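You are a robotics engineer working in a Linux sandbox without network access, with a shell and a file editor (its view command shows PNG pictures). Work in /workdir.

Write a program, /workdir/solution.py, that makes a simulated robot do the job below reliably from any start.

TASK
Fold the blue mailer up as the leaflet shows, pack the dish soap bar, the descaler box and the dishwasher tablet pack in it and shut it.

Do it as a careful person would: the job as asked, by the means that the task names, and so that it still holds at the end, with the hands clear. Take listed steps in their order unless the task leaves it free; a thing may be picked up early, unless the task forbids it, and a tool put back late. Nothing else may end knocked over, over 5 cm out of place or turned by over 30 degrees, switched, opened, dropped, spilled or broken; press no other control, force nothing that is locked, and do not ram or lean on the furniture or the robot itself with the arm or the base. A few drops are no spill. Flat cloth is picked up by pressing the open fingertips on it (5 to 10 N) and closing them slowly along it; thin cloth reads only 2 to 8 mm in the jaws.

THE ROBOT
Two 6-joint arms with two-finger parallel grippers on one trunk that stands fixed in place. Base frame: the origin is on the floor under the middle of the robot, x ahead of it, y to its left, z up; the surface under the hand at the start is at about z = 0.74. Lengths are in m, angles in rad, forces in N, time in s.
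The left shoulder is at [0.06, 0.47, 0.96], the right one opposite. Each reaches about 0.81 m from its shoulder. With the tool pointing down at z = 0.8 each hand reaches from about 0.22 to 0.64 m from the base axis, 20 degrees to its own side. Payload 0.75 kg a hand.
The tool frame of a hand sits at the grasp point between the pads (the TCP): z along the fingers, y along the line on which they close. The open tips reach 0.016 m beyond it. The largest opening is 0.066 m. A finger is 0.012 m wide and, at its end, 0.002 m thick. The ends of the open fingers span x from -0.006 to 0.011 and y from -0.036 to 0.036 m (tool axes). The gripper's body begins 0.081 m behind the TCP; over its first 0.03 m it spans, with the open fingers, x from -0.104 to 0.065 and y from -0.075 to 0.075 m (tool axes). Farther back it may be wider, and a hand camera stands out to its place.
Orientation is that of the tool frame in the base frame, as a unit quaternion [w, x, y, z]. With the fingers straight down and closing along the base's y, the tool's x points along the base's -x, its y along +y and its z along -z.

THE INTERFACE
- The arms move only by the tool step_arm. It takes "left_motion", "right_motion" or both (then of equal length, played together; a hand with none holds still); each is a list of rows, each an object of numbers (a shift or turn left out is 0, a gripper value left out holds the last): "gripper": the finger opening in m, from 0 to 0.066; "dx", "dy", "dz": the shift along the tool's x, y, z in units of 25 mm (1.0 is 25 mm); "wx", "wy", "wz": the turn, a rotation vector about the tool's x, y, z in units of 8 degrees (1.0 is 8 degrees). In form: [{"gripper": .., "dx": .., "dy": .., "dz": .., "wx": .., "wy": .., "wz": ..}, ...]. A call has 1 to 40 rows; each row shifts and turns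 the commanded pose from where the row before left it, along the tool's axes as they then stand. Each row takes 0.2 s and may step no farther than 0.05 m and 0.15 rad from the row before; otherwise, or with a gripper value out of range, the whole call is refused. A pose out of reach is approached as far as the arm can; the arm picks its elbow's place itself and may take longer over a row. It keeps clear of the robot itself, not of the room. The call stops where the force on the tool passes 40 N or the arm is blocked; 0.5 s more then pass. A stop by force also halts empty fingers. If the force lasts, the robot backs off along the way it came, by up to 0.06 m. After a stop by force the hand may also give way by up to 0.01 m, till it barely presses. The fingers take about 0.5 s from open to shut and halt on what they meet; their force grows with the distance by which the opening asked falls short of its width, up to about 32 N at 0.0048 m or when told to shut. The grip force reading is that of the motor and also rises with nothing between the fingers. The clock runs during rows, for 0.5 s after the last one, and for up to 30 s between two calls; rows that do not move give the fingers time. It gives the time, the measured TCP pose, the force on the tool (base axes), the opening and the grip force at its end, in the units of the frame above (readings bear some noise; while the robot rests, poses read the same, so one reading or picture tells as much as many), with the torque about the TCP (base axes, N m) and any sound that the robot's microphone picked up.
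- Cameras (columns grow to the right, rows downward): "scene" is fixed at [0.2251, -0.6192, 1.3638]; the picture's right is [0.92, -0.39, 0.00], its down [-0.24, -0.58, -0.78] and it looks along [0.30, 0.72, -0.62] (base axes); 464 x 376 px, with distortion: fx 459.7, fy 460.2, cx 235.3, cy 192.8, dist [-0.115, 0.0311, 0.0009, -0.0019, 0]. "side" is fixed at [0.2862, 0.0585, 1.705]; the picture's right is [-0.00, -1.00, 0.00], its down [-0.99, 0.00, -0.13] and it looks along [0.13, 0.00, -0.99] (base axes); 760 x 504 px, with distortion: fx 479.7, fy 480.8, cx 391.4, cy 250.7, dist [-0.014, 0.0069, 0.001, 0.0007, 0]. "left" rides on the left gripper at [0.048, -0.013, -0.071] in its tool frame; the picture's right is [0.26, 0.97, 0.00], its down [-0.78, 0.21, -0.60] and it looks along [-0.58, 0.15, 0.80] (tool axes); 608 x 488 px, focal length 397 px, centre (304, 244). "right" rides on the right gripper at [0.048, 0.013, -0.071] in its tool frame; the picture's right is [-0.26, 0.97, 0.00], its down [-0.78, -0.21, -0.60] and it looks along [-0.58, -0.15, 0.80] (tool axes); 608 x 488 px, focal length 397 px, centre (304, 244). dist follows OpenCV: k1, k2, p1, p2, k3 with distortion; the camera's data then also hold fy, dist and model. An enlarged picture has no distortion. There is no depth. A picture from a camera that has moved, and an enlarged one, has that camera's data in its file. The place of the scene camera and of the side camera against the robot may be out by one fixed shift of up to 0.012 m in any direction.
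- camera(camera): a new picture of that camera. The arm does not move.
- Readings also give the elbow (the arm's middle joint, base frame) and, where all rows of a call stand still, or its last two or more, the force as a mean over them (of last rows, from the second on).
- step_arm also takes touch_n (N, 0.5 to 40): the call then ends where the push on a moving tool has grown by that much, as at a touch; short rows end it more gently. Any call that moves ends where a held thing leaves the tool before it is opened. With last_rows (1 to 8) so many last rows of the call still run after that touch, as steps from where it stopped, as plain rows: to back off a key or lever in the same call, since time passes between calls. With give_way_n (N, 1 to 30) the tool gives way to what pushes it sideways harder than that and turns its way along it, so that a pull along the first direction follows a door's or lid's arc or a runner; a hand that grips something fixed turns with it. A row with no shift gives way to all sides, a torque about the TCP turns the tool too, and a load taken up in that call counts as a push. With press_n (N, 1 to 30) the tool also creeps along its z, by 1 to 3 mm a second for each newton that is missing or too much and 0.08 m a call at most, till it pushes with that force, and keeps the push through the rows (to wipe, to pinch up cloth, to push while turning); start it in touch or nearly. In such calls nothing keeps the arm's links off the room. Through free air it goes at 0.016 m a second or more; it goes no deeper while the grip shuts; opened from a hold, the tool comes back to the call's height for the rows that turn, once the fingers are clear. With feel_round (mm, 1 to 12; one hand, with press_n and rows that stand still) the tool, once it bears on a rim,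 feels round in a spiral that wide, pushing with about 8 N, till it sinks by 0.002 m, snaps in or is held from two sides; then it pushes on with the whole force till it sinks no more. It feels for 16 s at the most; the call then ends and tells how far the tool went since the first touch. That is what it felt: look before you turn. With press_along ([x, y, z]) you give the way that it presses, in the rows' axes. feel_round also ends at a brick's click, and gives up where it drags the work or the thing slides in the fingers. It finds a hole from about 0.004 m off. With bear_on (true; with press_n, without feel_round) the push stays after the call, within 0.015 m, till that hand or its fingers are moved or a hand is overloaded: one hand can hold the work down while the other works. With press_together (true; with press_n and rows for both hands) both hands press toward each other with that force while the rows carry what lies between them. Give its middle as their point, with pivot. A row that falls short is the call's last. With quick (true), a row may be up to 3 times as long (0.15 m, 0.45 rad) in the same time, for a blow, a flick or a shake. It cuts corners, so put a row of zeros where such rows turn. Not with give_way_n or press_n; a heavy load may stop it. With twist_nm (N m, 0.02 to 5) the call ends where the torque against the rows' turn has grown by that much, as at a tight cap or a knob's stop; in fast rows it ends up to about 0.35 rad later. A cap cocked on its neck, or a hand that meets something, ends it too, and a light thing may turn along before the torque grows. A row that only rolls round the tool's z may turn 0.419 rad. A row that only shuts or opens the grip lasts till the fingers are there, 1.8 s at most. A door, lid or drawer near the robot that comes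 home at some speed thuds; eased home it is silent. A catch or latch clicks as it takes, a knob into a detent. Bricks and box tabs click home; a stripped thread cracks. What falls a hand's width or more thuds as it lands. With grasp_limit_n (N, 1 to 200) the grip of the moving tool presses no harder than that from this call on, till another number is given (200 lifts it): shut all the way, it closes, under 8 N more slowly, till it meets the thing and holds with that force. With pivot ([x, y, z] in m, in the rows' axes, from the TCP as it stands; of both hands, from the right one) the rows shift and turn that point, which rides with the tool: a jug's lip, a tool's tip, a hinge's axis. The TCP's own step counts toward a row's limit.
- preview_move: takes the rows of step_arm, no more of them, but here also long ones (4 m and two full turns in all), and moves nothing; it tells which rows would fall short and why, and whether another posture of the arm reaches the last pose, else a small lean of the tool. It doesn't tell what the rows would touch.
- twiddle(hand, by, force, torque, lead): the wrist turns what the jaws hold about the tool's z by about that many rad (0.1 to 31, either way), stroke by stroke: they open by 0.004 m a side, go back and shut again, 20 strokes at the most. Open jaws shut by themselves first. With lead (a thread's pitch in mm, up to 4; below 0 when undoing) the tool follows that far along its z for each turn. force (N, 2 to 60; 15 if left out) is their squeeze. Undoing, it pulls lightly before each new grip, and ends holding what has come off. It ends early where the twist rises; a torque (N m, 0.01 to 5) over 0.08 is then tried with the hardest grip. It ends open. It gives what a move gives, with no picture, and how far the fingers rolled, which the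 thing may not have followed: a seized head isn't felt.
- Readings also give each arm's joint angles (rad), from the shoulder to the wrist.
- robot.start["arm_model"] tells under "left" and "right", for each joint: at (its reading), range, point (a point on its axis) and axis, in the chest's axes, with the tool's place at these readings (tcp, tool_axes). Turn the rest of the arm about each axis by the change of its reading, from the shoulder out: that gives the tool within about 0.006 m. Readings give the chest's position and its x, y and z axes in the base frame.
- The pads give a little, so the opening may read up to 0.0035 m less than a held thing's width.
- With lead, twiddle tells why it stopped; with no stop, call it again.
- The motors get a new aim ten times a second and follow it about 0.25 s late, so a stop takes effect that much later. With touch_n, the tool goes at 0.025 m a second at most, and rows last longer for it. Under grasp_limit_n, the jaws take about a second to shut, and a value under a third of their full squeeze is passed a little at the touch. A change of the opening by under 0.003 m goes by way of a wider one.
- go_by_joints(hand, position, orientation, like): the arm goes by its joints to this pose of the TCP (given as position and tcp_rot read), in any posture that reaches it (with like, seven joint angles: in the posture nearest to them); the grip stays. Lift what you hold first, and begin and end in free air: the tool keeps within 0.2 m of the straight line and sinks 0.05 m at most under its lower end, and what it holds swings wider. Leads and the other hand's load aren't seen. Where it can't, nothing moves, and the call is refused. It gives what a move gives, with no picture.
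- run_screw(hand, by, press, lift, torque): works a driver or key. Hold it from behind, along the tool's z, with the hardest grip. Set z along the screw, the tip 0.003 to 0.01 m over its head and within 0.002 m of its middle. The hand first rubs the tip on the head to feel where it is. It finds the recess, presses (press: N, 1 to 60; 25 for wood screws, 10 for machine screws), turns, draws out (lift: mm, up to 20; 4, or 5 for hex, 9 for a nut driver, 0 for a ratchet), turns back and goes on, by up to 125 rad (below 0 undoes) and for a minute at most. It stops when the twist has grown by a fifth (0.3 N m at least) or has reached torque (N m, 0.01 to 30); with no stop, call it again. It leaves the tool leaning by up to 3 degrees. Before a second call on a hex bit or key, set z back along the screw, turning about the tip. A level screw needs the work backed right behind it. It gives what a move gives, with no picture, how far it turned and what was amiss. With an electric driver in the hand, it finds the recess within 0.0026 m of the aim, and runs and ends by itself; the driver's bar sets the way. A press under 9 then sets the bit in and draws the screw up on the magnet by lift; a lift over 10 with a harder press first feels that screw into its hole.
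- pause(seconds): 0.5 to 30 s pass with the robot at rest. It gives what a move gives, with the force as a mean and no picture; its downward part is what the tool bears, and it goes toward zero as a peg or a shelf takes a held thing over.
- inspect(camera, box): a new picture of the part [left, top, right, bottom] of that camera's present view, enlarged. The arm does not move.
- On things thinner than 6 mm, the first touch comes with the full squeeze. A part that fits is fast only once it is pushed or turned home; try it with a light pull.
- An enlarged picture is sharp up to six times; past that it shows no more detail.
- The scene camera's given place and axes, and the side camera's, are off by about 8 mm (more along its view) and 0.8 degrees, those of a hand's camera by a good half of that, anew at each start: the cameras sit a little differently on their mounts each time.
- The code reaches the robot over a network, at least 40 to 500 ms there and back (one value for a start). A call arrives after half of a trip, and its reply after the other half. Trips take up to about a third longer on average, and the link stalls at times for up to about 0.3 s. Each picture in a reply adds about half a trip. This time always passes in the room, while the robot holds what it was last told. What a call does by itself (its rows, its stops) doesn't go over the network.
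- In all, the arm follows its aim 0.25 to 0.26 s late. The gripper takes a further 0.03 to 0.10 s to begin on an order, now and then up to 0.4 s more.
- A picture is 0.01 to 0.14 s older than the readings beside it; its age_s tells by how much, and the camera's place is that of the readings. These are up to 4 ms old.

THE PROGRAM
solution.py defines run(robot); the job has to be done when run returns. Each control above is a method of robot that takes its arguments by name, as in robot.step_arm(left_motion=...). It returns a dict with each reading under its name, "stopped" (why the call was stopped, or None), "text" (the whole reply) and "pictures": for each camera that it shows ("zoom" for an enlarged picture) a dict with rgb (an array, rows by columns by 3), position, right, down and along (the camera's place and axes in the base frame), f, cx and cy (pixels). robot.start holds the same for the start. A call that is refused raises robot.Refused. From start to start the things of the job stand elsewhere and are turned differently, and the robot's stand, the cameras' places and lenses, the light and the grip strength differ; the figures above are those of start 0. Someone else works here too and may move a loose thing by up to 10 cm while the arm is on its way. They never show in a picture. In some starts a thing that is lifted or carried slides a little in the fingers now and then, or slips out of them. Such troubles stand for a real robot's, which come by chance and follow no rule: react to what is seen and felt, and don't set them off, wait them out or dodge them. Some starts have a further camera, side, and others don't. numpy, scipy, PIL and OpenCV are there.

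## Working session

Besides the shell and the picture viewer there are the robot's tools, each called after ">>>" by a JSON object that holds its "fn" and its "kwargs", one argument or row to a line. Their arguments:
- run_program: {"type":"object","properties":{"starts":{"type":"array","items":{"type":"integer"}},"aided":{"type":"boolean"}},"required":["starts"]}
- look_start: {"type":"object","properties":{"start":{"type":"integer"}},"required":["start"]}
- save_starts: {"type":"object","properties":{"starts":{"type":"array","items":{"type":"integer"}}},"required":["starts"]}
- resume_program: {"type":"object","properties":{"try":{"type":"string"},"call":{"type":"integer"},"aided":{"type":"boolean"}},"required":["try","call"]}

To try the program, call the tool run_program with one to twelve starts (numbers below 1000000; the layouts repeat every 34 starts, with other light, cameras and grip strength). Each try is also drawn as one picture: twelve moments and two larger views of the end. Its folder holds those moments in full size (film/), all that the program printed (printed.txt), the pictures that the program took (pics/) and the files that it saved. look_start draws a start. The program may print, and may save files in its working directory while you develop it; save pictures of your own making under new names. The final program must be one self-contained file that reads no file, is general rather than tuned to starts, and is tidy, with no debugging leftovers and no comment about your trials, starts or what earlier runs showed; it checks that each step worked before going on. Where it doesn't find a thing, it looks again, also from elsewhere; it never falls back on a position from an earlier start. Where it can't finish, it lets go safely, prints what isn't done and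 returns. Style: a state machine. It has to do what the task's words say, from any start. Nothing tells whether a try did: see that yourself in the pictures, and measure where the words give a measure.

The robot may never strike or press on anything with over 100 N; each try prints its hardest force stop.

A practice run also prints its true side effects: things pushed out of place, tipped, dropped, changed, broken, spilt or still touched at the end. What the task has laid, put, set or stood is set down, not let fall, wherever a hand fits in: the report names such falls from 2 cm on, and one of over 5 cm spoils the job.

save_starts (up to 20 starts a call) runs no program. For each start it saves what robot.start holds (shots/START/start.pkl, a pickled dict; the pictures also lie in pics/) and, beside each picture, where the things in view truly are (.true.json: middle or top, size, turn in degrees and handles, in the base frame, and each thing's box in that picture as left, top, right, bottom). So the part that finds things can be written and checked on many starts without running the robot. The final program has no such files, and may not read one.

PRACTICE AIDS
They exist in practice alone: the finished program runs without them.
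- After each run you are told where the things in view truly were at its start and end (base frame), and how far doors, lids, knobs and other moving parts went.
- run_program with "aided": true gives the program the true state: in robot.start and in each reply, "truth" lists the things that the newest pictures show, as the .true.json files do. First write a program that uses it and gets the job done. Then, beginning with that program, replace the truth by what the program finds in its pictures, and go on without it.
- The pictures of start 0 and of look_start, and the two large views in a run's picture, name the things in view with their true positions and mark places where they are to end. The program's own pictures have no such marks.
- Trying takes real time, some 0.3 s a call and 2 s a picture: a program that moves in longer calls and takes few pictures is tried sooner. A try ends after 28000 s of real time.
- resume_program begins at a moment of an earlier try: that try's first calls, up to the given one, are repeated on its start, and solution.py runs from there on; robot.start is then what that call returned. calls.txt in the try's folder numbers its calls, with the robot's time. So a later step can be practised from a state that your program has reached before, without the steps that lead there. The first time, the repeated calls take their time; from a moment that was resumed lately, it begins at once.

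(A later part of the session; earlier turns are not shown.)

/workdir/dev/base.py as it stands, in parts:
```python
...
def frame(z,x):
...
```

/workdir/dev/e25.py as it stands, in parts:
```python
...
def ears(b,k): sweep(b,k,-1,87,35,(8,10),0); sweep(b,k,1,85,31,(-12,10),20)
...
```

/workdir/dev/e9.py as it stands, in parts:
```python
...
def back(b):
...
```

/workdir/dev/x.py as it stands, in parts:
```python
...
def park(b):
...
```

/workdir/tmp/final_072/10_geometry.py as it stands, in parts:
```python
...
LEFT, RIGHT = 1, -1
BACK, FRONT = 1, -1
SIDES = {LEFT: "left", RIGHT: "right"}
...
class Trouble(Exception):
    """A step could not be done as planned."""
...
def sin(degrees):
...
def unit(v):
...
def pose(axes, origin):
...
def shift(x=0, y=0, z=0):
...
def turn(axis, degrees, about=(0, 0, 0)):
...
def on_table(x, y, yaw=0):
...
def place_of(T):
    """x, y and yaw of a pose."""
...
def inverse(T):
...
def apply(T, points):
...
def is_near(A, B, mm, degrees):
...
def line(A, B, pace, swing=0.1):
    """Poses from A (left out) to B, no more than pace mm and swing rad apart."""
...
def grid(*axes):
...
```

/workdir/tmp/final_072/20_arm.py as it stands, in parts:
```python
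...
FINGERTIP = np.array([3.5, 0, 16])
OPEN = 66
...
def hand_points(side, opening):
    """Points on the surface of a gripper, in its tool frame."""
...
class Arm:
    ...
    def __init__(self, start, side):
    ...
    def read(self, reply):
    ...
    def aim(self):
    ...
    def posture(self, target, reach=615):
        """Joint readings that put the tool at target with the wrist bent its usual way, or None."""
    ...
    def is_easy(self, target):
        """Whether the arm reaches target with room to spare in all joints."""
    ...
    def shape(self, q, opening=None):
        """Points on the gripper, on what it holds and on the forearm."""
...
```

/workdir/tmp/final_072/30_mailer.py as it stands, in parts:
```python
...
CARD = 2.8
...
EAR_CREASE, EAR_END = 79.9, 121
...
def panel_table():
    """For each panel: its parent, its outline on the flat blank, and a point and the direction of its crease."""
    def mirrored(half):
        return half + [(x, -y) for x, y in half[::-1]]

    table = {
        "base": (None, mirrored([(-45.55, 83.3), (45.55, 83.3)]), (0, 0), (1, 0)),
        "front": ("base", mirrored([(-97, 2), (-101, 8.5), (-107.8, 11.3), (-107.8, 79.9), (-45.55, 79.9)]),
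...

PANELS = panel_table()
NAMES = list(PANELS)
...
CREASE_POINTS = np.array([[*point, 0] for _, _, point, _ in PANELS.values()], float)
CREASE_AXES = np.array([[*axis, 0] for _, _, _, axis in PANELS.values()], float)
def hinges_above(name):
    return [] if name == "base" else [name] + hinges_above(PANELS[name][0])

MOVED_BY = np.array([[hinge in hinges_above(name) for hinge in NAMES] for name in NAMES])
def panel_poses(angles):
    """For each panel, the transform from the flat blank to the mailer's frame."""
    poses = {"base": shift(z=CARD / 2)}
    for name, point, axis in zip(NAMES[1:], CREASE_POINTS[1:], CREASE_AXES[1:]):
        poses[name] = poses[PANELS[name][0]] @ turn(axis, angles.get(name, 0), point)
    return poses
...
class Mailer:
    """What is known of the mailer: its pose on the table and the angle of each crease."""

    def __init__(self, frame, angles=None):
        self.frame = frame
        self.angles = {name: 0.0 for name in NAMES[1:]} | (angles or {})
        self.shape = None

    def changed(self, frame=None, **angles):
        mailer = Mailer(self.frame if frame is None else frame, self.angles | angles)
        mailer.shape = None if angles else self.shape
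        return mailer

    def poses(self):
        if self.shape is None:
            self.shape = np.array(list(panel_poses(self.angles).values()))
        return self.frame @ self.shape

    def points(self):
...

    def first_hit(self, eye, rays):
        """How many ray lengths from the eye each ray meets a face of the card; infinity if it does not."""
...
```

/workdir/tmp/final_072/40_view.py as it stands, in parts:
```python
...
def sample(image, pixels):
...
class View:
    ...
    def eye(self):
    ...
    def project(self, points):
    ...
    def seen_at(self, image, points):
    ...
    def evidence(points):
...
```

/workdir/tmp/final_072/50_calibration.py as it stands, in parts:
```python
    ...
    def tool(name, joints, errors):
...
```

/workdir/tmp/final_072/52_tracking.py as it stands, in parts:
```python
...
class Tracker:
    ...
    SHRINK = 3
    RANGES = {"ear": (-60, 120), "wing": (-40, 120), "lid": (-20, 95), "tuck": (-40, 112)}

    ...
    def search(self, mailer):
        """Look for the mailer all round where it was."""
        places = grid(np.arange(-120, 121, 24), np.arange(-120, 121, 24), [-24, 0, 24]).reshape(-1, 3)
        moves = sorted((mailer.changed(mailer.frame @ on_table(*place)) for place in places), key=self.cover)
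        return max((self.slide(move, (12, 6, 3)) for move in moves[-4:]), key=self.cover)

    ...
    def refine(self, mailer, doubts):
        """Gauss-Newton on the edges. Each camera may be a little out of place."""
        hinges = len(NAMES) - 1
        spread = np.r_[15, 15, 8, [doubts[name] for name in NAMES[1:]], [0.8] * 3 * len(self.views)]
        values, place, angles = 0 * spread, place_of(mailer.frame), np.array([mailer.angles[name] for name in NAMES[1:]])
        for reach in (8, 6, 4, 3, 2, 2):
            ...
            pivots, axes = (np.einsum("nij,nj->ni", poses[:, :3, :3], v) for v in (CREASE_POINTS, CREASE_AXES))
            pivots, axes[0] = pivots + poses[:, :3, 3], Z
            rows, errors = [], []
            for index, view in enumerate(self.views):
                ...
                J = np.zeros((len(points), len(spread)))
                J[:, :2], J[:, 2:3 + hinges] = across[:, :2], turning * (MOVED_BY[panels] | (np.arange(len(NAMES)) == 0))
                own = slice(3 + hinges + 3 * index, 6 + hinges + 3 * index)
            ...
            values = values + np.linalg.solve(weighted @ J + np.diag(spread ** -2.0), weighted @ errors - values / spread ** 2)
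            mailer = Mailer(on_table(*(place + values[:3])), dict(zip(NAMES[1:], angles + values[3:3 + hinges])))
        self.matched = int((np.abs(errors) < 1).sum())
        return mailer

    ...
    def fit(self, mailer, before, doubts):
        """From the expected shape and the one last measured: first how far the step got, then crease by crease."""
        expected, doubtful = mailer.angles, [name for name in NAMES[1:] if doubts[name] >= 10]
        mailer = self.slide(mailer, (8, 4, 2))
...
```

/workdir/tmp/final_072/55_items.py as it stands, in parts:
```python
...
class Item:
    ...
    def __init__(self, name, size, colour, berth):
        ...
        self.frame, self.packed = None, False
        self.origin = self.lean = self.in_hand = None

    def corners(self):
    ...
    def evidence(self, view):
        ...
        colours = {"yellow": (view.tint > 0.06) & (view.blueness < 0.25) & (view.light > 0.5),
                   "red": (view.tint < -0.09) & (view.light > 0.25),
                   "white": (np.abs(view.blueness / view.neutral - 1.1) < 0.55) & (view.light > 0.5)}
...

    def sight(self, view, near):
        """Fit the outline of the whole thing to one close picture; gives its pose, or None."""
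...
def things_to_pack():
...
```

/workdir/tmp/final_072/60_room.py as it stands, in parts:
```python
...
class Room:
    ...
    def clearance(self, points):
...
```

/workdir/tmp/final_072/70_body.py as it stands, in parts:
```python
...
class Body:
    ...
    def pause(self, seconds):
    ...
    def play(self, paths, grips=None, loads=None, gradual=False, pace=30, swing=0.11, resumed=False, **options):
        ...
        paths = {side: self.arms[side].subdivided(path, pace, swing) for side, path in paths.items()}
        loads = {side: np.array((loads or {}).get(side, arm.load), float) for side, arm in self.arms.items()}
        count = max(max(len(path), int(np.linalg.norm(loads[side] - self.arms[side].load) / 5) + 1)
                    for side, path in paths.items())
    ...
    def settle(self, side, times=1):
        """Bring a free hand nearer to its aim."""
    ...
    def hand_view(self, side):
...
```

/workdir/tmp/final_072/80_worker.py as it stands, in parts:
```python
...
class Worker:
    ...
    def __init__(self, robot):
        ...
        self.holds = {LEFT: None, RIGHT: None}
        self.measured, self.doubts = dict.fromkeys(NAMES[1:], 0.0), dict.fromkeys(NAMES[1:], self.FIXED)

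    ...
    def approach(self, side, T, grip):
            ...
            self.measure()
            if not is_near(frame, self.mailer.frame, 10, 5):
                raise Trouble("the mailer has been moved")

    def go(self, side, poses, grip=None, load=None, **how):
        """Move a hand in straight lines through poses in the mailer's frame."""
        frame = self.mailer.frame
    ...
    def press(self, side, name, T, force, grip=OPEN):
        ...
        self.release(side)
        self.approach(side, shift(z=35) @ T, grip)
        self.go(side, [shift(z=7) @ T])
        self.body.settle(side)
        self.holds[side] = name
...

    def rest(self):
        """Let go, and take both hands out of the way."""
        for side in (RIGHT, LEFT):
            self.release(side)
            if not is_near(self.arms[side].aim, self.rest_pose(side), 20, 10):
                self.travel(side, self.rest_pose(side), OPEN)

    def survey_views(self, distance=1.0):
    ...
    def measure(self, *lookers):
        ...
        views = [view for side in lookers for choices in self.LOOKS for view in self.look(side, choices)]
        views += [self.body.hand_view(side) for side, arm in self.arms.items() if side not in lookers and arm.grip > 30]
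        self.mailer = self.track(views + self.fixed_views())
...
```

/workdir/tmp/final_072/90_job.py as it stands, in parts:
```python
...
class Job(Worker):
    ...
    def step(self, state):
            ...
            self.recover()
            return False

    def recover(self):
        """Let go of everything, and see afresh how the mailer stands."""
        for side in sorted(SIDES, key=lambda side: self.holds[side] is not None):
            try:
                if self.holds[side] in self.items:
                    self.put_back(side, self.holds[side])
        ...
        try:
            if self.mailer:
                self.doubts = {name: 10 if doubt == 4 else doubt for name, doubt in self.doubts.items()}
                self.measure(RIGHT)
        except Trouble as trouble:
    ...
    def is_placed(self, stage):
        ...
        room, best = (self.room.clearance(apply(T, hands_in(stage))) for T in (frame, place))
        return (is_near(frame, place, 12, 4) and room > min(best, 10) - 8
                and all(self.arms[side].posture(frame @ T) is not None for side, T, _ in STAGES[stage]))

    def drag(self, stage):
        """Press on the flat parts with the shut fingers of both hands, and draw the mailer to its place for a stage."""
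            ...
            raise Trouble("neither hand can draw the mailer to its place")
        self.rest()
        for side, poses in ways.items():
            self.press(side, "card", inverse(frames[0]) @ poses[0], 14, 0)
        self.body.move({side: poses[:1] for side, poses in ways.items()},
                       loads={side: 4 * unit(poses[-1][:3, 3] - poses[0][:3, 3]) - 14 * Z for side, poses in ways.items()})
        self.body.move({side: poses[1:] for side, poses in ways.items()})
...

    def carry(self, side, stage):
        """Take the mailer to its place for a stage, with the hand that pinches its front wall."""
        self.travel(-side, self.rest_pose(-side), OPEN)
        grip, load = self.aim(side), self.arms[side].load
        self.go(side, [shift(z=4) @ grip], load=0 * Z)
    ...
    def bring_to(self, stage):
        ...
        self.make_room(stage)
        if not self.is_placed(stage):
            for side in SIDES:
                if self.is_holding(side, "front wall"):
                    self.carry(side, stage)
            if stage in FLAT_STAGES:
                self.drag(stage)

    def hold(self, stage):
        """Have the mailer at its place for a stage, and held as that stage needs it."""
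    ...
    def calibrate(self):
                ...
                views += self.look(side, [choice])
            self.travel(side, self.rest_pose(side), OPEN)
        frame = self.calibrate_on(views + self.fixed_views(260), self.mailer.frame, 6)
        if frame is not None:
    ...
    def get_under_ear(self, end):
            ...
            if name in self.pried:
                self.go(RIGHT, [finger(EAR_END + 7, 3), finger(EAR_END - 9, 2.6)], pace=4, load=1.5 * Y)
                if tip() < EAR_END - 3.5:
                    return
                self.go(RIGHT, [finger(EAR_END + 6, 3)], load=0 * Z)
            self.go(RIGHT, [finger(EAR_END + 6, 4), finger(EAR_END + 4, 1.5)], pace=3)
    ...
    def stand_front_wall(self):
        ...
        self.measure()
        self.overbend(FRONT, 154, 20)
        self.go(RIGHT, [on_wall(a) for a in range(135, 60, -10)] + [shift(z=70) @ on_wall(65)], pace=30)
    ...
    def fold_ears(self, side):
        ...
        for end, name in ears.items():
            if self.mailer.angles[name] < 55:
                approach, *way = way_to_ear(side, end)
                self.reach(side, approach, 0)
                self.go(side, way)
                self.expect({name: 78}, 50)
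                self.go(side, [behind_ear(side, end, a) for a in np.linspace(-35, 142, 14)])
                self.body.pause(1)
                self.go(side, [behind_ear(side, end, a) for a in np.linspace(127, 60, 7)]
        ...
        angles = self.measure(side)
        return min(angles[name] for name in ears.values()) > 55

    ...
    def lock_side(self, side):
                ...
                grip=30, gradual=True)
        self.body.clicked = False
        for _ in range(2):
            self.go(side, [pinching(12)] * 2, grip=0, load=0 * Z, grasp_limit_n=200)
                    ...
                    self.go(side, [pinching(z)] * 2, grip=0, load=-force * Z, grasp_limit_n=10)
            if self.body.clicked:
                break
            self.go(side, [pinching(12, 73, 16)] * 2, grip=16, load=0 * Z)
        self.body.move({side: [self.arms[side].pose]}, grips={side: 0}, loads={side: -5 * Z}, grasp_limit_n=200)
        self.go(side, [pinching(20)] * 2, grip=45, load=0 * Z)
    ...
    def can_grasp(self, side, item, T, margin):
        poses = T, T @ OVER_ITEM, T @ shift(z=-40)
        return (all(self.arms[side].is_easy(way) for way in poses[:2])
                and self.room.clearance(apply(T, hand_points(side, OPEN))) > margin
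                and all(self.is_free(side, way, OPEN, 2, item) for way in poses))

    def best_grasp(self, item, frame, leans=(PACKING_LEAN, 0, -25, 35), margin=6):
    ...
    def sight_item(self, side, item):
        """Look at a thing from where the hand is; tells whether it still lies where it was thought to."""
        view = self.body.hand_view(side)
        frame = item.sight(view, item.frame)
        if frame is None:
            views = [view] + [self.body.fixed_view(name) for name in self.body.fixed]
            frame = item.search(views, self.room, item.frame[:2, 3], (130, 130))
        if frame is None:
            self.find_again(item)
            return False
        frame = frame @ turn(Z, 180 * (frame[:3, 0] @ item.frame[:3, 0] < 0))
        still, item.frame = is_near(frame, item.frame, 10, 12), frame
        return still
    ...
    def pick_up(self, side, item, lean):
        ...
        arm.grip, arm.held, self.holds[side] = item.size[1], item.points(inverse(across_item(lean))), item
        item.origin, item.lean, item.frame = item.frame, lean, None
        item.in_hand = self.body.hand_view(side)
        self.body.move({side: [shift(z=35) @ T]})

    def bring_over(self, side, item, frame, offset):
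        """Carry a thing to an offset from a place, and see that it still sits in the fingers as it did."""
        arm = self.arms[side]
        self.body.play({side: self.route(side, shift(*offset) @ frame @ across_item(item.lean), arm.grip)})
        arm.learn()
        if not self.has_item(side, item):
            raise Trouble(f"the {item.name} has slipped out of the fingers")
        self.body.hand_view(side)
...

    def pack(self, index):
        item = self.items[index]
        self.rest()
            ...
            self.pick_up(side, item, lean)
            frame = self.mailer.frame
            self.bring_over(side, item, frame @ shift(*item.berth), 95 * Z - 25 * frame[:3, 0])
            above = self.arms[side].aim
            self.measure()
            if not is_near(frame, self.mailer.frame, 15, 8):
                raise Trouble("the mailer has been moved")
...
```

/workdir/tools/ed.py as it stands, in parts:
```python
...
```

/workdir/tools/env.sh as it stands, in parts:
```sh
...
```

```bash
cd /workdir; . tools/env.sh; python3 - <<'E'
exec(open('/workdir/tools/ed.py').read())
# tipping hinge
sub('30','''"base": (None, mirrored([(-45.55, 83.3), (45.55, 83.3)]), (0, 0), (1, 0)),''','''"base": ("table", mirrored([(-45.55, 83.3), (45.55, 83.3)]), (45.55, 0), (0, 1)),''')
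sub('30','''    """For each panel: its parent, its outline on the flat blank, and a point and the direction of its crease."""''','''    """For each panel: its parent, its outline on the flat blank, and a point and the direction of its crease.

    The base's angle is that by which the whole mailer has tipped backward.
    """''')
sub('30','''return [] if name == "base" else''','''return [] if name == "table" else''')
sub('30','''    poses = {"base": shift(z=CARD / 2)}
    for name, point, axis in zip(NAMES[1:], CREASE_POINTS[1:], CREASE_AXES[1:]):
        poses[name] = poses[PANELS[name][0]] @ turn(axis, angles.get(name, 0), point)''','''    poses = {}
    for name, point, axis in zip(NAMES, CREASE_POINTS, CREASE_AXES):
        poses[name] = poses.get(PANELS[name][0], shift(z=CARD / 2)) @ turn(axis, angles.get(name, 0), point)''')
sub('30','''{name: 0.0 for name in NAMES[1:]} |''','''dict.fromkeys(NAMES, 0.0) |''')
sub('30','''    def first_hit(''','''    def raised(self):
        """A search tree of the points that stand up from the table."""
        points = self.points()
        return cKDTree(points[points[:, 2] > 10])

    def first_hit(''')
sub('52','''RANGES = {"ear"''','''RANGES = {"base": (0, 92), "ear"''')
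sub('52','''        hinges = len(NAMES) - 1
        spread = np.r_[15, 15, 8, [doubts[name] for name in NAMES[1:]], [0.8] * 3 * len(self.views)]
        values, place, angles = 0 * spread, place_of(mailer.frame), np.array([mailer.angles[name] for name in NAMES[1:]])''','''        hinges = len(NAMES)
        spread = np.r_[15, 15, 8, [doubts[name] for name in NAMES], [0.8] * 3 * len(self.views)]
        values, place, angles = 0 * spread, place_of(mailer.frame), np.array([mailer.angles[name] for name in NAMES])''')
sub('52','''            pivots, axes[0] = pivots + poses[:, :3, 3], Z
''','''            pivots, axes = np.vstack([mailer.frame[:3, 3], pivots + poses[:, :3, 3]]), np.vstack([Z, axes])
''')
sub('52','''turning * (MOVED_BY[panels] | (np.arange(len(NAMES)) == 0))''','''turning * MOVED_BY[panels][:, [0, *range(hinges)]]''')
sub('52','''dict(zip(NAMES[1:], angles''','''dict(zip(NAMES, angles''')
sub('52','''for name in NAMES[1:] if doubts''','''for name in NAMES if doubts''')
sub('52','''        self.matched = int((np.abs(errors) < 1).sum())
''','')
sub('52','''        """Look for the mailer all round where it was."""
        places = grid(np.arange(-120, 121, 24), np.arange(-120, 121, 24), [-24, 0, 24]).reshape(-1, 3)
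        moves = sorted((mailer.changed(mailer.frame @ on_table(*place)) for place in places), key=self.cover)
''','''        """Look for the mailer all round where it was, on its base and on its back."""
        places = grid(np.arange(-120, 121, 24), np.arange(-120, 121, 24), [-24, 0, 24]).reshape(-1, 3)
        shapes = [mailer.changed(base=angle) for angle in {0, 10 * round(mailer.angles["back"] / 10)}]
        moves = sorted((shape.changed(mailer.frame @ on_table(*place)) for shape in shapes for place in places), key=self.cover)
''')
sub('30','''        mailer.shape = None if angles else self.shape
        return mailer

    def poses(self):
        if self.shape is None:
            self.shape = np.array(list(panel_poses(self.angles).values()))
        return self.frame @ self.shape
''','''        return mailer

    def poses(self):
        return self.frame @ self.shape
''')
sub('30','''    def __init__(self, frame, angles=None):
        self.frame = frame
        self.angles = dict.fromkeys(NAMES, 0.0) | (angles or {})
        self.shape = None

    def changed(self, frame=None, **angles):
        mailer = Mailer(self.frame if frame is None else frame, self.angles | angles)
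        return mailer
''','''    def __init__(self, frame, angles=None, shape=None):
        self.frame = frame
        self.angles = dict.fromkeys(NAMES, 0.0) | (angles or {})
        self.shape = np.array(list(panel_poses(self.angles).values())) if shape is None else shape

    def changed(self, frame=None, **angles):
        return Mailer(self.frame if frame is None else frame, self.angles | angles, None if angles else self.shape)
''')
sub('80','dict.fromkeys(NAMES[1:], 0.0), dict.fromkeys(NAMES[1:], self.FIXED)','dict.fromkeys(NAMES, 0.0), dict.fromkeys(NAMES, self.FIXED)')
sub('55','''"red": (view.tint < -0.09) & (view.light > 0.25),''','''"red": (view.tint < -0.08 - 0.3 * np.maximum(1.05 - view.light, 0)) & (view.light > 0.25),''')
sub('55','''    def sight(self, view, near):''','''    def in_fingers(self, view, frame):
        """Where the thing is in a hand's picture, as a move from the frame it was taken in: slid, or tipped lengthwise."""
        def moved(x, z, tip):
            return shift(x=x, z=z) @ turn(Y, tip, self.size[2] / 2 * Z)

        def score(values):
            outline = cv2.convexHull(np.int32(8 * view.project(apply(frame @ moved(*values), self.corners()))[0]))
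            mask = cv2.fillConvexPoly(np.zeros(image.shape, np.uint8), outline, 1, shift=4)
            return image[mask > 0].sum() - np.abs(values) @ [10, 15, 10]

        image = self.evidence(view)[::2, ::2]
        values = np.zeros(3)
        for step in (8, 4, 4, 2, 2, 1, 1):
            values = max(values + step * grid([0, -1, 1], [0, -1, 1], [0, -2, 2]).reshape(-1, 3), key=score)
        self.scores = values, score(values)  # DEV
        return moved(*values)

    def sight(self, view, near):''')
E
cat > tmp/ih.py <<'E'
exec(open('/workdir/tools/fl.py').read())
IT=things_to_pack(); fs=[]
for d in rundir(72):
    L=load_log(d); J=load_job(d); out=[]
    for e in L:
        if e['kind']=='view' and ('pick_up' in e['where'] or 'bring_over' in e['where']):
            v=view_of(d,e); side=1 if e['source']=='left' else -1; tool=v.pose@inverse(J.arms[side].camera)
            best=None
            for it in IT:
              for lean in (15,0,-25,35):
                f=tool@inverse(across_item(lean))
                if f[2,2]<0.99: continue
                if sample(it.evidence(v),v.project(it.points(f))[0]).mean()<0.1: continue
                T=it.in_fingers(v,f); sc=it.scores
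                if best is None or sc[1]>best[0][1]: best=(sc,it,f@T,lean)
            if best is None: out.append('none'); continue
            sc,it,f,lean=best; out.append('%s%s%d %s'%('|' if 'pick_up' in e['where'] else '',it.colour[0],lean,','.join('%d'%u for u in sc[0])))
            im=rgb_of(d,e)[:,:,::-1].copy(); cv2.polylines(im,[cv2.convexHull(np.int32(v.project(apply(f,it.corners()))[0]))],True,(0,255,0),1); fs.append('/workdir/tmp/i%d.png'%len(fs)); cv2.imwrite(fs[-1],im)
    print(d[-3:],' '.join(out))
mont(fs[::5][:15],'/workdir/tmp/a.png',5,(320,256))
E
python3 tmp/ih.py | head -c 4000
```

```text
136 |r15 -3,-1,0 r15 -3,-2,0 |w15 -1,0,-2 w15 0,0,0 |y15 1,-1,0 y15 1,-2,0 |r15 1,0,0 r15 1,-5,0 |w15 0,0,-2 w15 -2,22,34 |y15 1,-1,0 y15 1,-2,-2
137 |w15 -1,-1,0 none none r15 0,0,0 |w15 0,-4,6 w15 1,-1,0 none y15 -1,-4,-4
139 |r15 0,1,0 r15 0,1,0 |w15 2,1,0 w15 1,0,-2 |y0 -1,2,0 y0 0,2,2 |y15 -1,-1,0 y15 -1,0,0
141 none r35 3,-1,0 |y15 -1,-1,-2 y15 0,0,0
144 |r15 -1,-1,0 r15 -1,-1,0 |y15 -1,0,0 y15 -1,0,0 |r15 0,-1,0 r15 0,0,2 |w15 7,-1,0 w15 1,13,34 |y15 0,-1,0 y15 0,-2,0
145 |y15 -1,-3,0 y15 -1,-3,0
146 |r15 0,-1,0 r15 -1,-2,0 |w15 1,-2,0 none |r15 1,0,0 r15 2,-6,2 none none |w15 1,-1,2 none
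148 |w15 -1,-1,-2 none |y15 1,-2,0 y15 1,-2,0 |r0 -1,-1,0 none none r15 1,-3,0 |w15 -1,-1,-2 none |w15 0,-1,-4 none |y15 -1,-3,0 none
159 |w15 1,-7,-8 none |r15 0,0,-2 r15 0,0,-2 none w15 -2,0,0 |y15 -1,-2,0 none
163 |r-25 -4,0,0 none
```

View /workdir/tmp/a.png

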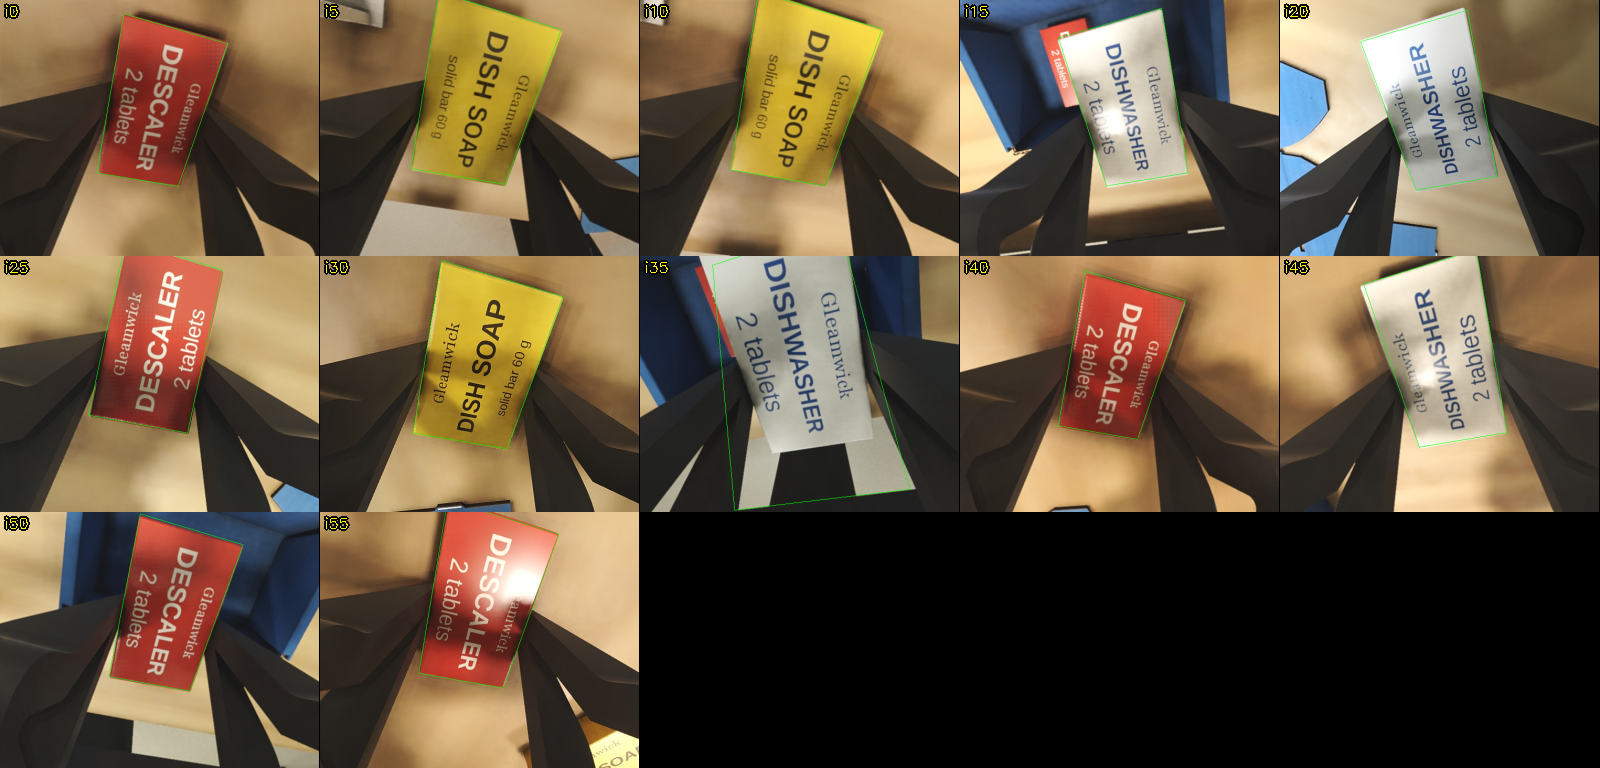

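```bash
cd /workdir; . tools/env.sh; cat > tmp/ih2.py <<'E'
exec(open('/workdir/tools/fl.py').read())
IT=things_to_pack(); fs=[]
for st,a,b in ((144,590,690),(146,660,760),(148,600,660)):
    d=rundir(72,st)[0]; L=load_log(d); J=load_job(d); it=IT[1]
    for i,e in enumerate(L):
        if e['kind']=='view' and 'pack' in e['where'] and ('pick_up' in e['where'] or 'bring_over' in e['where'] or 'sight_item' in e['where'] and e['source'] in('left','right')):
            st_=[m[0] for m in pickle.load(open(d+'/marks.pkl','rb')) if m[1]<e['call']][-1]
            if 'tablet' not in st_: continue
            v=view_of(d,e); side=1 if e['source']=='left' else -1; tool=v.pose@inverse(J.arms[side].camera)
            f=tool@inverse(across_item(15))
            if 'sight_item' in e['where']: f=it.sight(v,tool@inverse(across_item(15)@OVER_ITEM)); print(st,e['call'],it.scores)
            im=rgb_of(d,e)[:,:,::-1].copy()
            if f is not None: cv2.polylines(im,[cv2.convexHull(np.int32(v.project(apply(f,it.corners()))[0]))],True,(0,255,0),1)
            fs.append('/workdir/tmp/i%d_%d.png'%(st,e['call'])); cv2.imwrite(fs[-1],im)
mont(fs[:18],'/workdir/tmp/a.png',6,(280,224))
E
python3 tmp/ih2.py | head -c 4000
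```

```text
144 598 (np.float32(0.911087), np.float32(0.9853281))
146 665 (np.float32(0.9407688), np.float32(0.98260313))
146 708 (np.float32(0.9382386), np.float32(0.9846449))
146 735 (np.float32(-1.0), np.float32(1.0))
146 740 (np.float32(0.9620485), np.float32(0.9905824))
148 605 (np.float32(0.91580915), np.float32(0.94613695))
148 649 (np.float32(0.91384923), np.float32(0.94903624))
```

View /workdir/tmp/a.png

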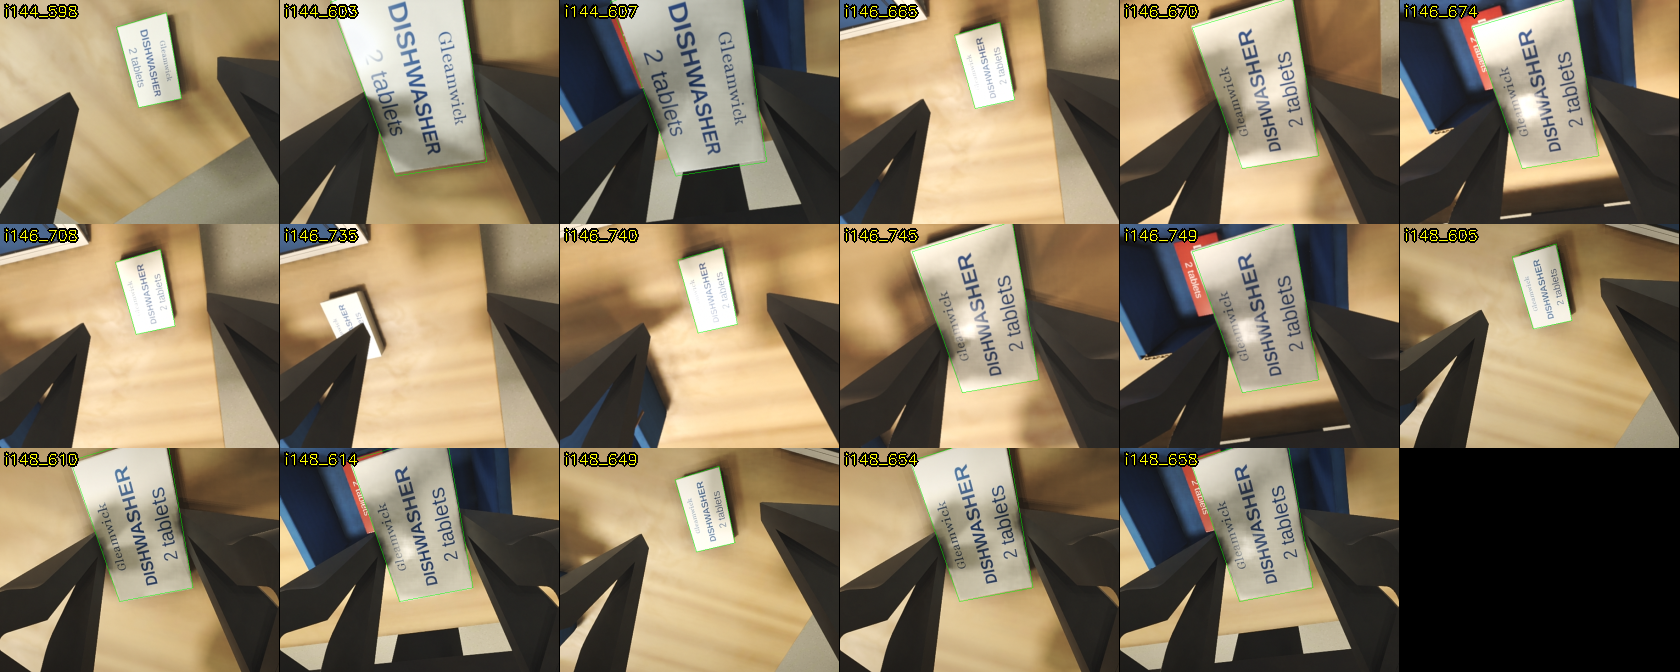

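```bash
cd /workdir; . tools/env.sh; python3 - <<'E'
import re
exec(open('/workdir/tools/ed.py').read())
p='/workdir/dev/final/55_items.py'; s=open(p).read()
a=s.index('    def in_fingers('); b=s.index('    def sight(self, view, near):')
s=s[:a]+'''    def lettering(self, view, frame, margin=0):
        """The fine detail of the top face and a margin round it, in cells of 1 mm."""
        cells = grid(np.arange(-24 - 5 * margin, 25 + 5 * margin), np.arange(-14 - margin, 15 + margin), [self.size[2]])
        patch = cv2.GaussianBlur(np.log(view.seen_at(view.light, apply(frame, cells[:, :, 0])) + 0.1), (0, 0), 0.7)
        return np.clip(patch - cv2.GaussianBlur(patch, (0, 0), 2.5), -0.1, 0.1)

    def slide_in(self, view, frame):
        """How the held thing has moved from frame since it was taken, told by its lettering; None if that is not seen."""
        best = 0.4, None
        for z, tip in itertools.product(range(-14, 5, 2), range(-28, 29, 4)):
            move = shift(z=z) @ turn(Y, tip, self.size[2] / 2 * Z)
            scores = cv2.matchTemplate(self.lettering(view, frame @ move, 3), self.taken, cv2.TM_CCOEFF_NORMED).max(1)
            if scores.max() > best[0]:
                best = scores.max(), move @ shift(x=scores.argmax() - 15)
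        self.scores = best[0]  # DEV
        return best[1]

'''+s[b:]
s=s.replace('self.origin = self.lean = self.in_hand = None','self.origin = self.lean = self.taken = self.slide = None')
open(p,'w').write(s)
E
cat > tmp/ih.py <<'E'
exec(open('/workdir/tools/fl.py').read())
IT=things_to_pack(); fs=[]
for d in rundir(72):
    L=load_log(d); J=load_job(d); out=[]; it=IT[0]
    for e in L:
        if e['kind']=='view' and ('pick_up' in e['where'] or 'bring_over' in e['where']):
            v=view_of(d,e); side=1 if e['source']=='left' else -1; tool=v.pose@inverse(J.arms[side].camera)
            if 'pick_up' in e['where']: lean=max((15,0,-25,35),key=lambda l:(tool@inverse(across_item(l)))[2,2]); it.taken=it.lettering(v,tool@inverse(across_item(lean))); continue
            f=tool@inverse(across_item(lean)); c=time.process_time(); m=it.slide_in(v,f); c=time.process_time()-c; s0=it.scores
            t=shift(x=6,z=-5)@turn(Y,10); m2=it.slide_in(v,f@inverse(t))
            g=lambda m:'none' if m is None else '%.0f,%.0f,%.0f'%(m[0,3],m[2,3],np.degrees(np.arcsin(m[0,2])))
            out.append('%s(%.2f) %s(%.2f) |'%(g(m),s0,g(m2),it.scores))
    print(d[-3:],' '.join(out),'%.2f'%c)
E
python3 tmp/ih.py | head -c 4000
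```

```text
136 0,0,0(0.95) 7,-5,8(0.92) | 0,0,0(0.93) 7,-5,8(0.90) | 0,0,0(0.92) 7,-5,8(0.89) | 0,-6,0(0.91) 3,-11,16(0.90) | 0,0,0(0.88) 5,-5,12(0.86) | 0,0,0(0.94) 7,-5,8(0.93) | 0.30
137 0,0,0(0.89) 5,-5,12(0.89) | 0,0,0(0.96) 7,-5,8(0.94) | 0,0,0(0.82) 5,-5,12(0.83) | 0,0,0(0.93) 7,-5,8(0.88) | 0.30
139 0,0,0(0.61) 7,-5,8(0.59) | 0,0,0(0.90) 7,-5,8(0.87) | 0,0,0(0.91) 7,-5,8(0.86) | 0,0,0(0.73) 5,-5,12(0.75) | 0.35
141 0,0,0(0.97) 7,-5,8(0.93) | 0,0,0(0.92) 7,-5,8(0.87) | 0.28
144 0,0,0(0.71) 7,-5,8(0.69) | 0,0,0(0.85) 7,-5,8(0.85) | 0,0,0(0.93) 5,-5,12(0.93) | 0,0,0(0.86) 5,-5,12(0.84) | 0,0,0(0.90) 7,-5,8(0.85) | 0.29
145 0,0,0(0.96) 5,-5,12(0.92) | 0.30
146 0,0,0(0.94) 7,-5,8(0.93) | 0,0,0(0.93) 7,-5,8(0.90) | -0,-6,8(0.93) 6,-11,12(0.94) | 0,0,0(0.83) 5,-5,12(0.82) | 0,0,0(0.86) 5,-5,12(0.84) | 0.30
148 0,0,0(0.93) 7,-5,8(0.91) | 0,0,0(0.90) 5,-5,12(0.86) | 0,0,0(0.95) 5,-5,12(0.92) | 0,0,0(0.94) 7,-5,8(0.92) | 0,0,0(0.89) 5,-5,12(0.87) | 0,0,0(0.89) 5,-5,12(0.87) | 0,0,0(0.89) 5,-5,12(0.88) | 0.33
159 0,0,0(0.86) 7,-5,8(0.83) | 0,0,0(0.71) 5,-5,12(0.70) | 0,0,0(0.83) 5,-5,12(0.83) | 0,0,0(0.91) 7,-5,8(0.87) | 0.39
163 0,0,0(0.92) 5,-5,12(0.82) | 0.48
```

```bash
cd /workdir; . tools/env.sh; python3 - <<'E'
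exec(open('/workdir/tools/ed.py').read())
sub('80','''        frame = self.mailer.frame
        self.reach(side, T, grip)
        if not self.holds[-side]:
            self.measure()
''','''        frame, other = self.mailer.frame, self.arms[-side]
        gap = cKDTree(other.shape(other.joints)).query(apply(frame @ T, hand_points(side, grip)))[0].min()
        if gap < 40 and not self.holds[-side]:
            self.park(-side)
        self.reach(side, T, grip)
        if not self.holds[-side]:
            self.measure()
''')
sub('80','''        self.approach(side, shift(z=35) @ T, grip)
        self.go(side, [shift(z=7) @ T])
''','''        self.approach(side, shift(z=35 + 70 * sin(self.mailer.angles["base"])) @ T, grip)
        self.expect({"base": 0}, self.FIXED)
        self.go(side, [shift(z=7) @ T])
''')
sub('80','''            if not is_near(frame, self.mailer.frame, 10, 5):
                raise Trouble("the mailer has been moved")
''','''            if not is_near(frame, self.mailer.frame, 10, 5):
                raise Trouble("the mailer has been moved")
            if self.mailer.angles["base"] > 65:
                raise Trouble("the mailer lies on its back")
''')
sub('80','''        arm = self.arms[side]
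        self.body.move({side: [arm.aim] * 2}, grips={side: grip}, loads={side: np.zeros(3)})
        self.holds[side] = None
        self.body.move({side: [shift(*35 * (Z - arm.aim[:3, 2])) @ arm.aim]})
''','''        """Let go and draw back. While its back wall is low, a free mailer tips over onto it."""
        arm = self.arms[side]
        self.body.move({side: [arm.aim] * 2}, grips={side: grip}, loads={side: np.zeros(3)})
        self.holds[side] = None
        homeward = unit(arm.points[1] - arm.aim[:3, 3])
        ways = [shift(*35 * (Z - arm.aim[:3, 2] + share * homeward)) @ arm.aim for share in (0, 0.5, 1, 1.5)]
        self.body.move({side: [next((T for T in ways if arm.posture(T) is not None), ways[-1])]})
        if self.mailer and not self.holds[-side] and 10 < self.mailer.angles["back"] < 60:
            self.expect({"base": self.mailer.angles["back"]})
''')
sub('80','''    def rest(self):
        """Let go, and take both hands out of the way."""
        for side in (RIGHT, LEFT):
            self.release(side)
            if not is_near(self.arms[side].aim, self.rest_pose(side), 20, 10):
                self.travel(side, self.rest_pose(side), OPEN)
''','''    def park(self, side):
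        """Let go, and take a hand out of the way."""
        self.release(side)
        if not is_near(self.arms[side].aim, self.rest_pose(side), 20, 10):
            self.travel(side, self.rest_pose(side), OPEN)

    def rest(self):
        self.park(RIGHT)
        self.park(LEFT)
''')
sub('80','''for side, arm in self.arms.items() if side not in lookers and arm.grip > 30]''','''for side, arm in self.arms.items()
                  if side not in lookers and arm.grip > 30 and not len(arm.held)]''')
sub('90','''            if self.mailer:
                self.doubts = {name: 10 if doubt == 4 else doubt for name, doubt in self.doubts.items()}
''','''            self.rest()
            if self.mailer:
                self.doubts = {name: 10 if doubt == 4 else doubt for name, doubt in self.doubts.items()}
                self.doubts["base"] = max(self.mailer.angles["back"] / 2.4, self.FIXED)
''')
sub('90','''        return (is_near(frame, place, 12, 4) and room''','''        leeway = 3 if all(item.packed for item in self.items) else 1
        return (is_near(frame, place, 12 * leeway, 4 * leeway) and room''')
p='/workdir/dev/final/90_job.py'; s=open(p).read()
a=s.index('    def drag(self'); b=s.index('    def carry(self')
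s=s[:a]+'''    def drag_poses(self, stage):
        """For each hand that can follow the mailer to its place for a stage, where its shut fingers are to press."""
        def is_clear(side, T, frame):
            hand = apply(T, hand_points(side, 0))
            return (self.arms[side].is_easy(T) and self.room.clearance(hand) > 5
                    and raised.query(apply(inverse(frame), hand), distance_upper_bound=20)[0].min() > 12)

        raised, start, end = self.mailer.changed(np.eye(4), base=0).raised(), self.mailer.frame, self.places[stage]
        spots = [(0, 130), (0, 190), (0, 90), (-20, 170), (20, 170), (-75, 100), (150, 100)]
        poses = {}
        for side, (x, out), lean in itertools.product(SIDES, spots[:7 if self.mailer.angles["front"] < 10 else 5], (20, 35)):
            first, last = (shift(*apply(frame, [x, side * out, 0])) @ pressing(side, 0, 0, CARD, lean) for frame in (start, end))
            if side not in poses and all(is_clear(side, *way) for way in ((shift(z=35) @ first, start), (first, start), (last, end))):
                poses[side] = inverse(start) @ first
        return poses

    def drag(self, stage):
        """Press on the flat parts and draw the mailer toward its place, stretch by stretch, till a finger has slid too far."""
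        def fingers():
            return np.array([apply(inverse(self.mailer.frame) @ self.arms[side].pose, FINGERTIP) for side in poses])

        poses = self.drag_poses(stage)
        if not poses:
            raise Trouble("neither hand can draw the mailer to its place")
        self.rest()
        for side, T in poses.items():
            self.press(side, "card", T, 14, 0)
        start = fingers()
        for _ in range(6):
            frames = line(self.mailer.frame, self.places[stage], 12, 0.05)
            moves = np.array([apply(frame, fingers()) - apply(self.mailer.frame, fingers()) for frame in frames])
            moves = moves[np.linalg.norm(moves, axis=2).max(1) < 75]
            self.body.move({side: [self.arms[side].aim] for side in poses},
                           loads={side: 4 * move / max(np.linalg.norm(move), 8) - 14 * Z for side, move in zip(poses, moves[-1])})
            self.body.move({side: [shift(*move) @ self.arms[side].aim for move in moves[:, index]] for index, side in enumerate(poses)})
            self.mailer = self.mailer.changed(frames[len(moves) - 1])
            self.measure()
            self.slid = fingers() - start  # DEV
            if is_near(self.mailer.frame, self.places[stage], 6, 2) or np.abs(fingers() - start).max() > 18:
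                break
        self.rest()
        self.measure(RIGHT)

'''+s[b:]
open(p,'w').write(s)
sub('90','''        self.travel(-side, self.rest_pose(-side), OPEN)
        grip, load''','''        self.park(-side)
        grip, load''')
sub('90','''        if not self.is_placed(stage):
            for side in SIDES:
                if self.is_holding(side, "front wall"):
                    self.carry(side, stage)
            if stage in FLAT_STAGES:
                self.drag(stage)
''','''        for side in SIDES:
            if self.is_holding(side, "front wall") and not self.is_placed(stage):
                self.carry(side, stage)
        for _ in range(3 if stage in FLAT_STAGES else 0):
            if not self.is_placed(stage):
                self.drag(stage)
''')
sub('90','''            self.travel(side, self.rest_pose(side), OPEN)
        frame = self.calibrate_on''','''            self.park(side)
        frame = self.calibrate_on''')
sub('90','[finger(EAR_END + 7, 3), finger(EAR_END - 9, 2.6)]','[finger(EAR_END + 7, 4.3), finger(EAR_END - 9, 4)]')
sub('90','[finger(EAR_END + 6, 3)], load=0 * Z','[finger(EAR_END + 6, 4.3)], load=0 * Z')
sub('90','self.overbend(FRONT, 154, 20)','self.overbend(FRONT, 154, 17.5)')
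sub('90','''            if self.mailer.angles[name] < 55:
                approach''','''            if self.mailer.angles[name] < 75:
                approach''')
sub('90','self.expect({name: 78}, 50)','self.expect({name: 81}, 50)')
sub('90','''np.linspace(-35, 142, 14)])
                self.body.pause(1)''','''np.linspace(-35, 143 + 6 * self.tries, 14)])
                self.body.pause(3)''')
sub('90','''for name in ears.values()) > 55''','''for name in ears.values()) > 75 - 5 * self.tries''')
sub('90','''            return False
        self.reach(side, at_flap(side, (192, 98), 68, -OPEN / 2), OPEN)
        self.body.settle(side)
''','''            return False
        if side == RIGHT and self.mailer.angles["back"] < 81:
            self.nudge_back_wall()
        self.reach(side, at_flap(side, (192, 98), 68, -OPEN / 2), OPEN)
        self.body.settle(side)
        self.body.clicked = False
''')
sub('90','''        self.body.clicked = False
        for _ in range(2):''','''        for _ in range(2):''')
sub('90','''        if self.body.clicked:
            self.expect({f"{name} {part}": angle for part, angle in self.LOCKED.items()}, self.FIXED)
        return self.measure(side)[name + " outer"] > 80 and self.body.clicked
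''','''        locked = {f"{name} {part}": angle for part, angle in self.LOCKED.items()}
        self.expect(locked, 4 if self.body.clicked else 50)
        angles = self.measure(side)
        if all(abs(angles[part] - angle) < 12 for part, angle in locked.items()) and (self.body.clicked or self.tries > 0):
            self.expect(locked, self.FIXED)
            return True
        return False
''')
sub('90','''        poses = T, T @ OVER_ITEM, T @ shift(z=-40)
        return (all(self.arms[side].is_easy(way) for way in poses[:2])
                and self.room.clearance(apply(T, hand_points(side, OPEN))) > margin
                and all(self.is_free(side, way, OPEN, 2, item) for way in poses))
''','''        poses, hand = (T, T @ OVER_ITEM, T @ shift(z=-40)), hand_points(side, OPEN)
        return (all(self.arms[side].is_easy(way) for way in poses[:2]) and self.room.clearance(apply(T, hand)) > margin
                and self.mailer.raised().query(np.vstack([apply(way, hand) for way in poses]))[0].min() > 15
                and all(self.is_free(side, way, OPEN, 2, item) for way in poses))
''')
sub('90','''        item.origin, item.lean, item.frame = item.frame, lean, None
        item.in_hand = self.body.hand_view(side)
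''','''        item.origin, item.lean, item.frame, item.slide = item.frame, lean, None, np.eye(4)
        item.taken = item.lettering(self.body.hand_view(side), arm.pose @ inverse(across_item(lean)))
''')
sub('90','''        """Carry a thing to an offset from a place, and see that it still sits in the fingers as it did."""''','''        """Carry a thing to an offset from a place, and see how it sits in the fingers now."""''')
sub('90','''        self.body.hand_view(side)

    def set_down(self, side, item, frame, height):
        arm, T = self.arms[side], frame @ across_item(item.lean)
''','''        slide = item.slide_in(self.body.hand_view(side), arm.pose @ inverse(across_item(item.lean)))
        if slide is None:
            raise Trouble(f"the {item.name} has slid far in the fingers")
        item.slide = slide

    def set_down(self, side, item, frame, height):
        corners = apply(item.slide, item.corners())
        arm, T = self.arms[side], frame @ shift(x=-corners[:, 0].mean(), z=-corners[:, 2].min()) @ across_item(item.lean)
''')
sub('90','''    def pack(self, index):
''','''    def berth(self, item):
        """A thing's place in the box: on top of any that have come to lie there."""
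        frame = self.mailer.frame @ shift(*item.berth)
        below = cKDTree(item.points(frame)[:, :2])
        layers = sum(other.packed and other.berth[2] == CARD and other is not item
                     and (below.query(other.points()[:, :2])[0] < 4).mean() > 0.2 for other in self.items)
        return frame

    def pack(self, index):
''')
sub('90','''                self.find_again(item)
        item.packed = self.is_inside(item)
''','''                self.find_again(item)
            self.rest()
        item.packed = self.is_inside(item)
''')
E
```

```text
(no output)
```

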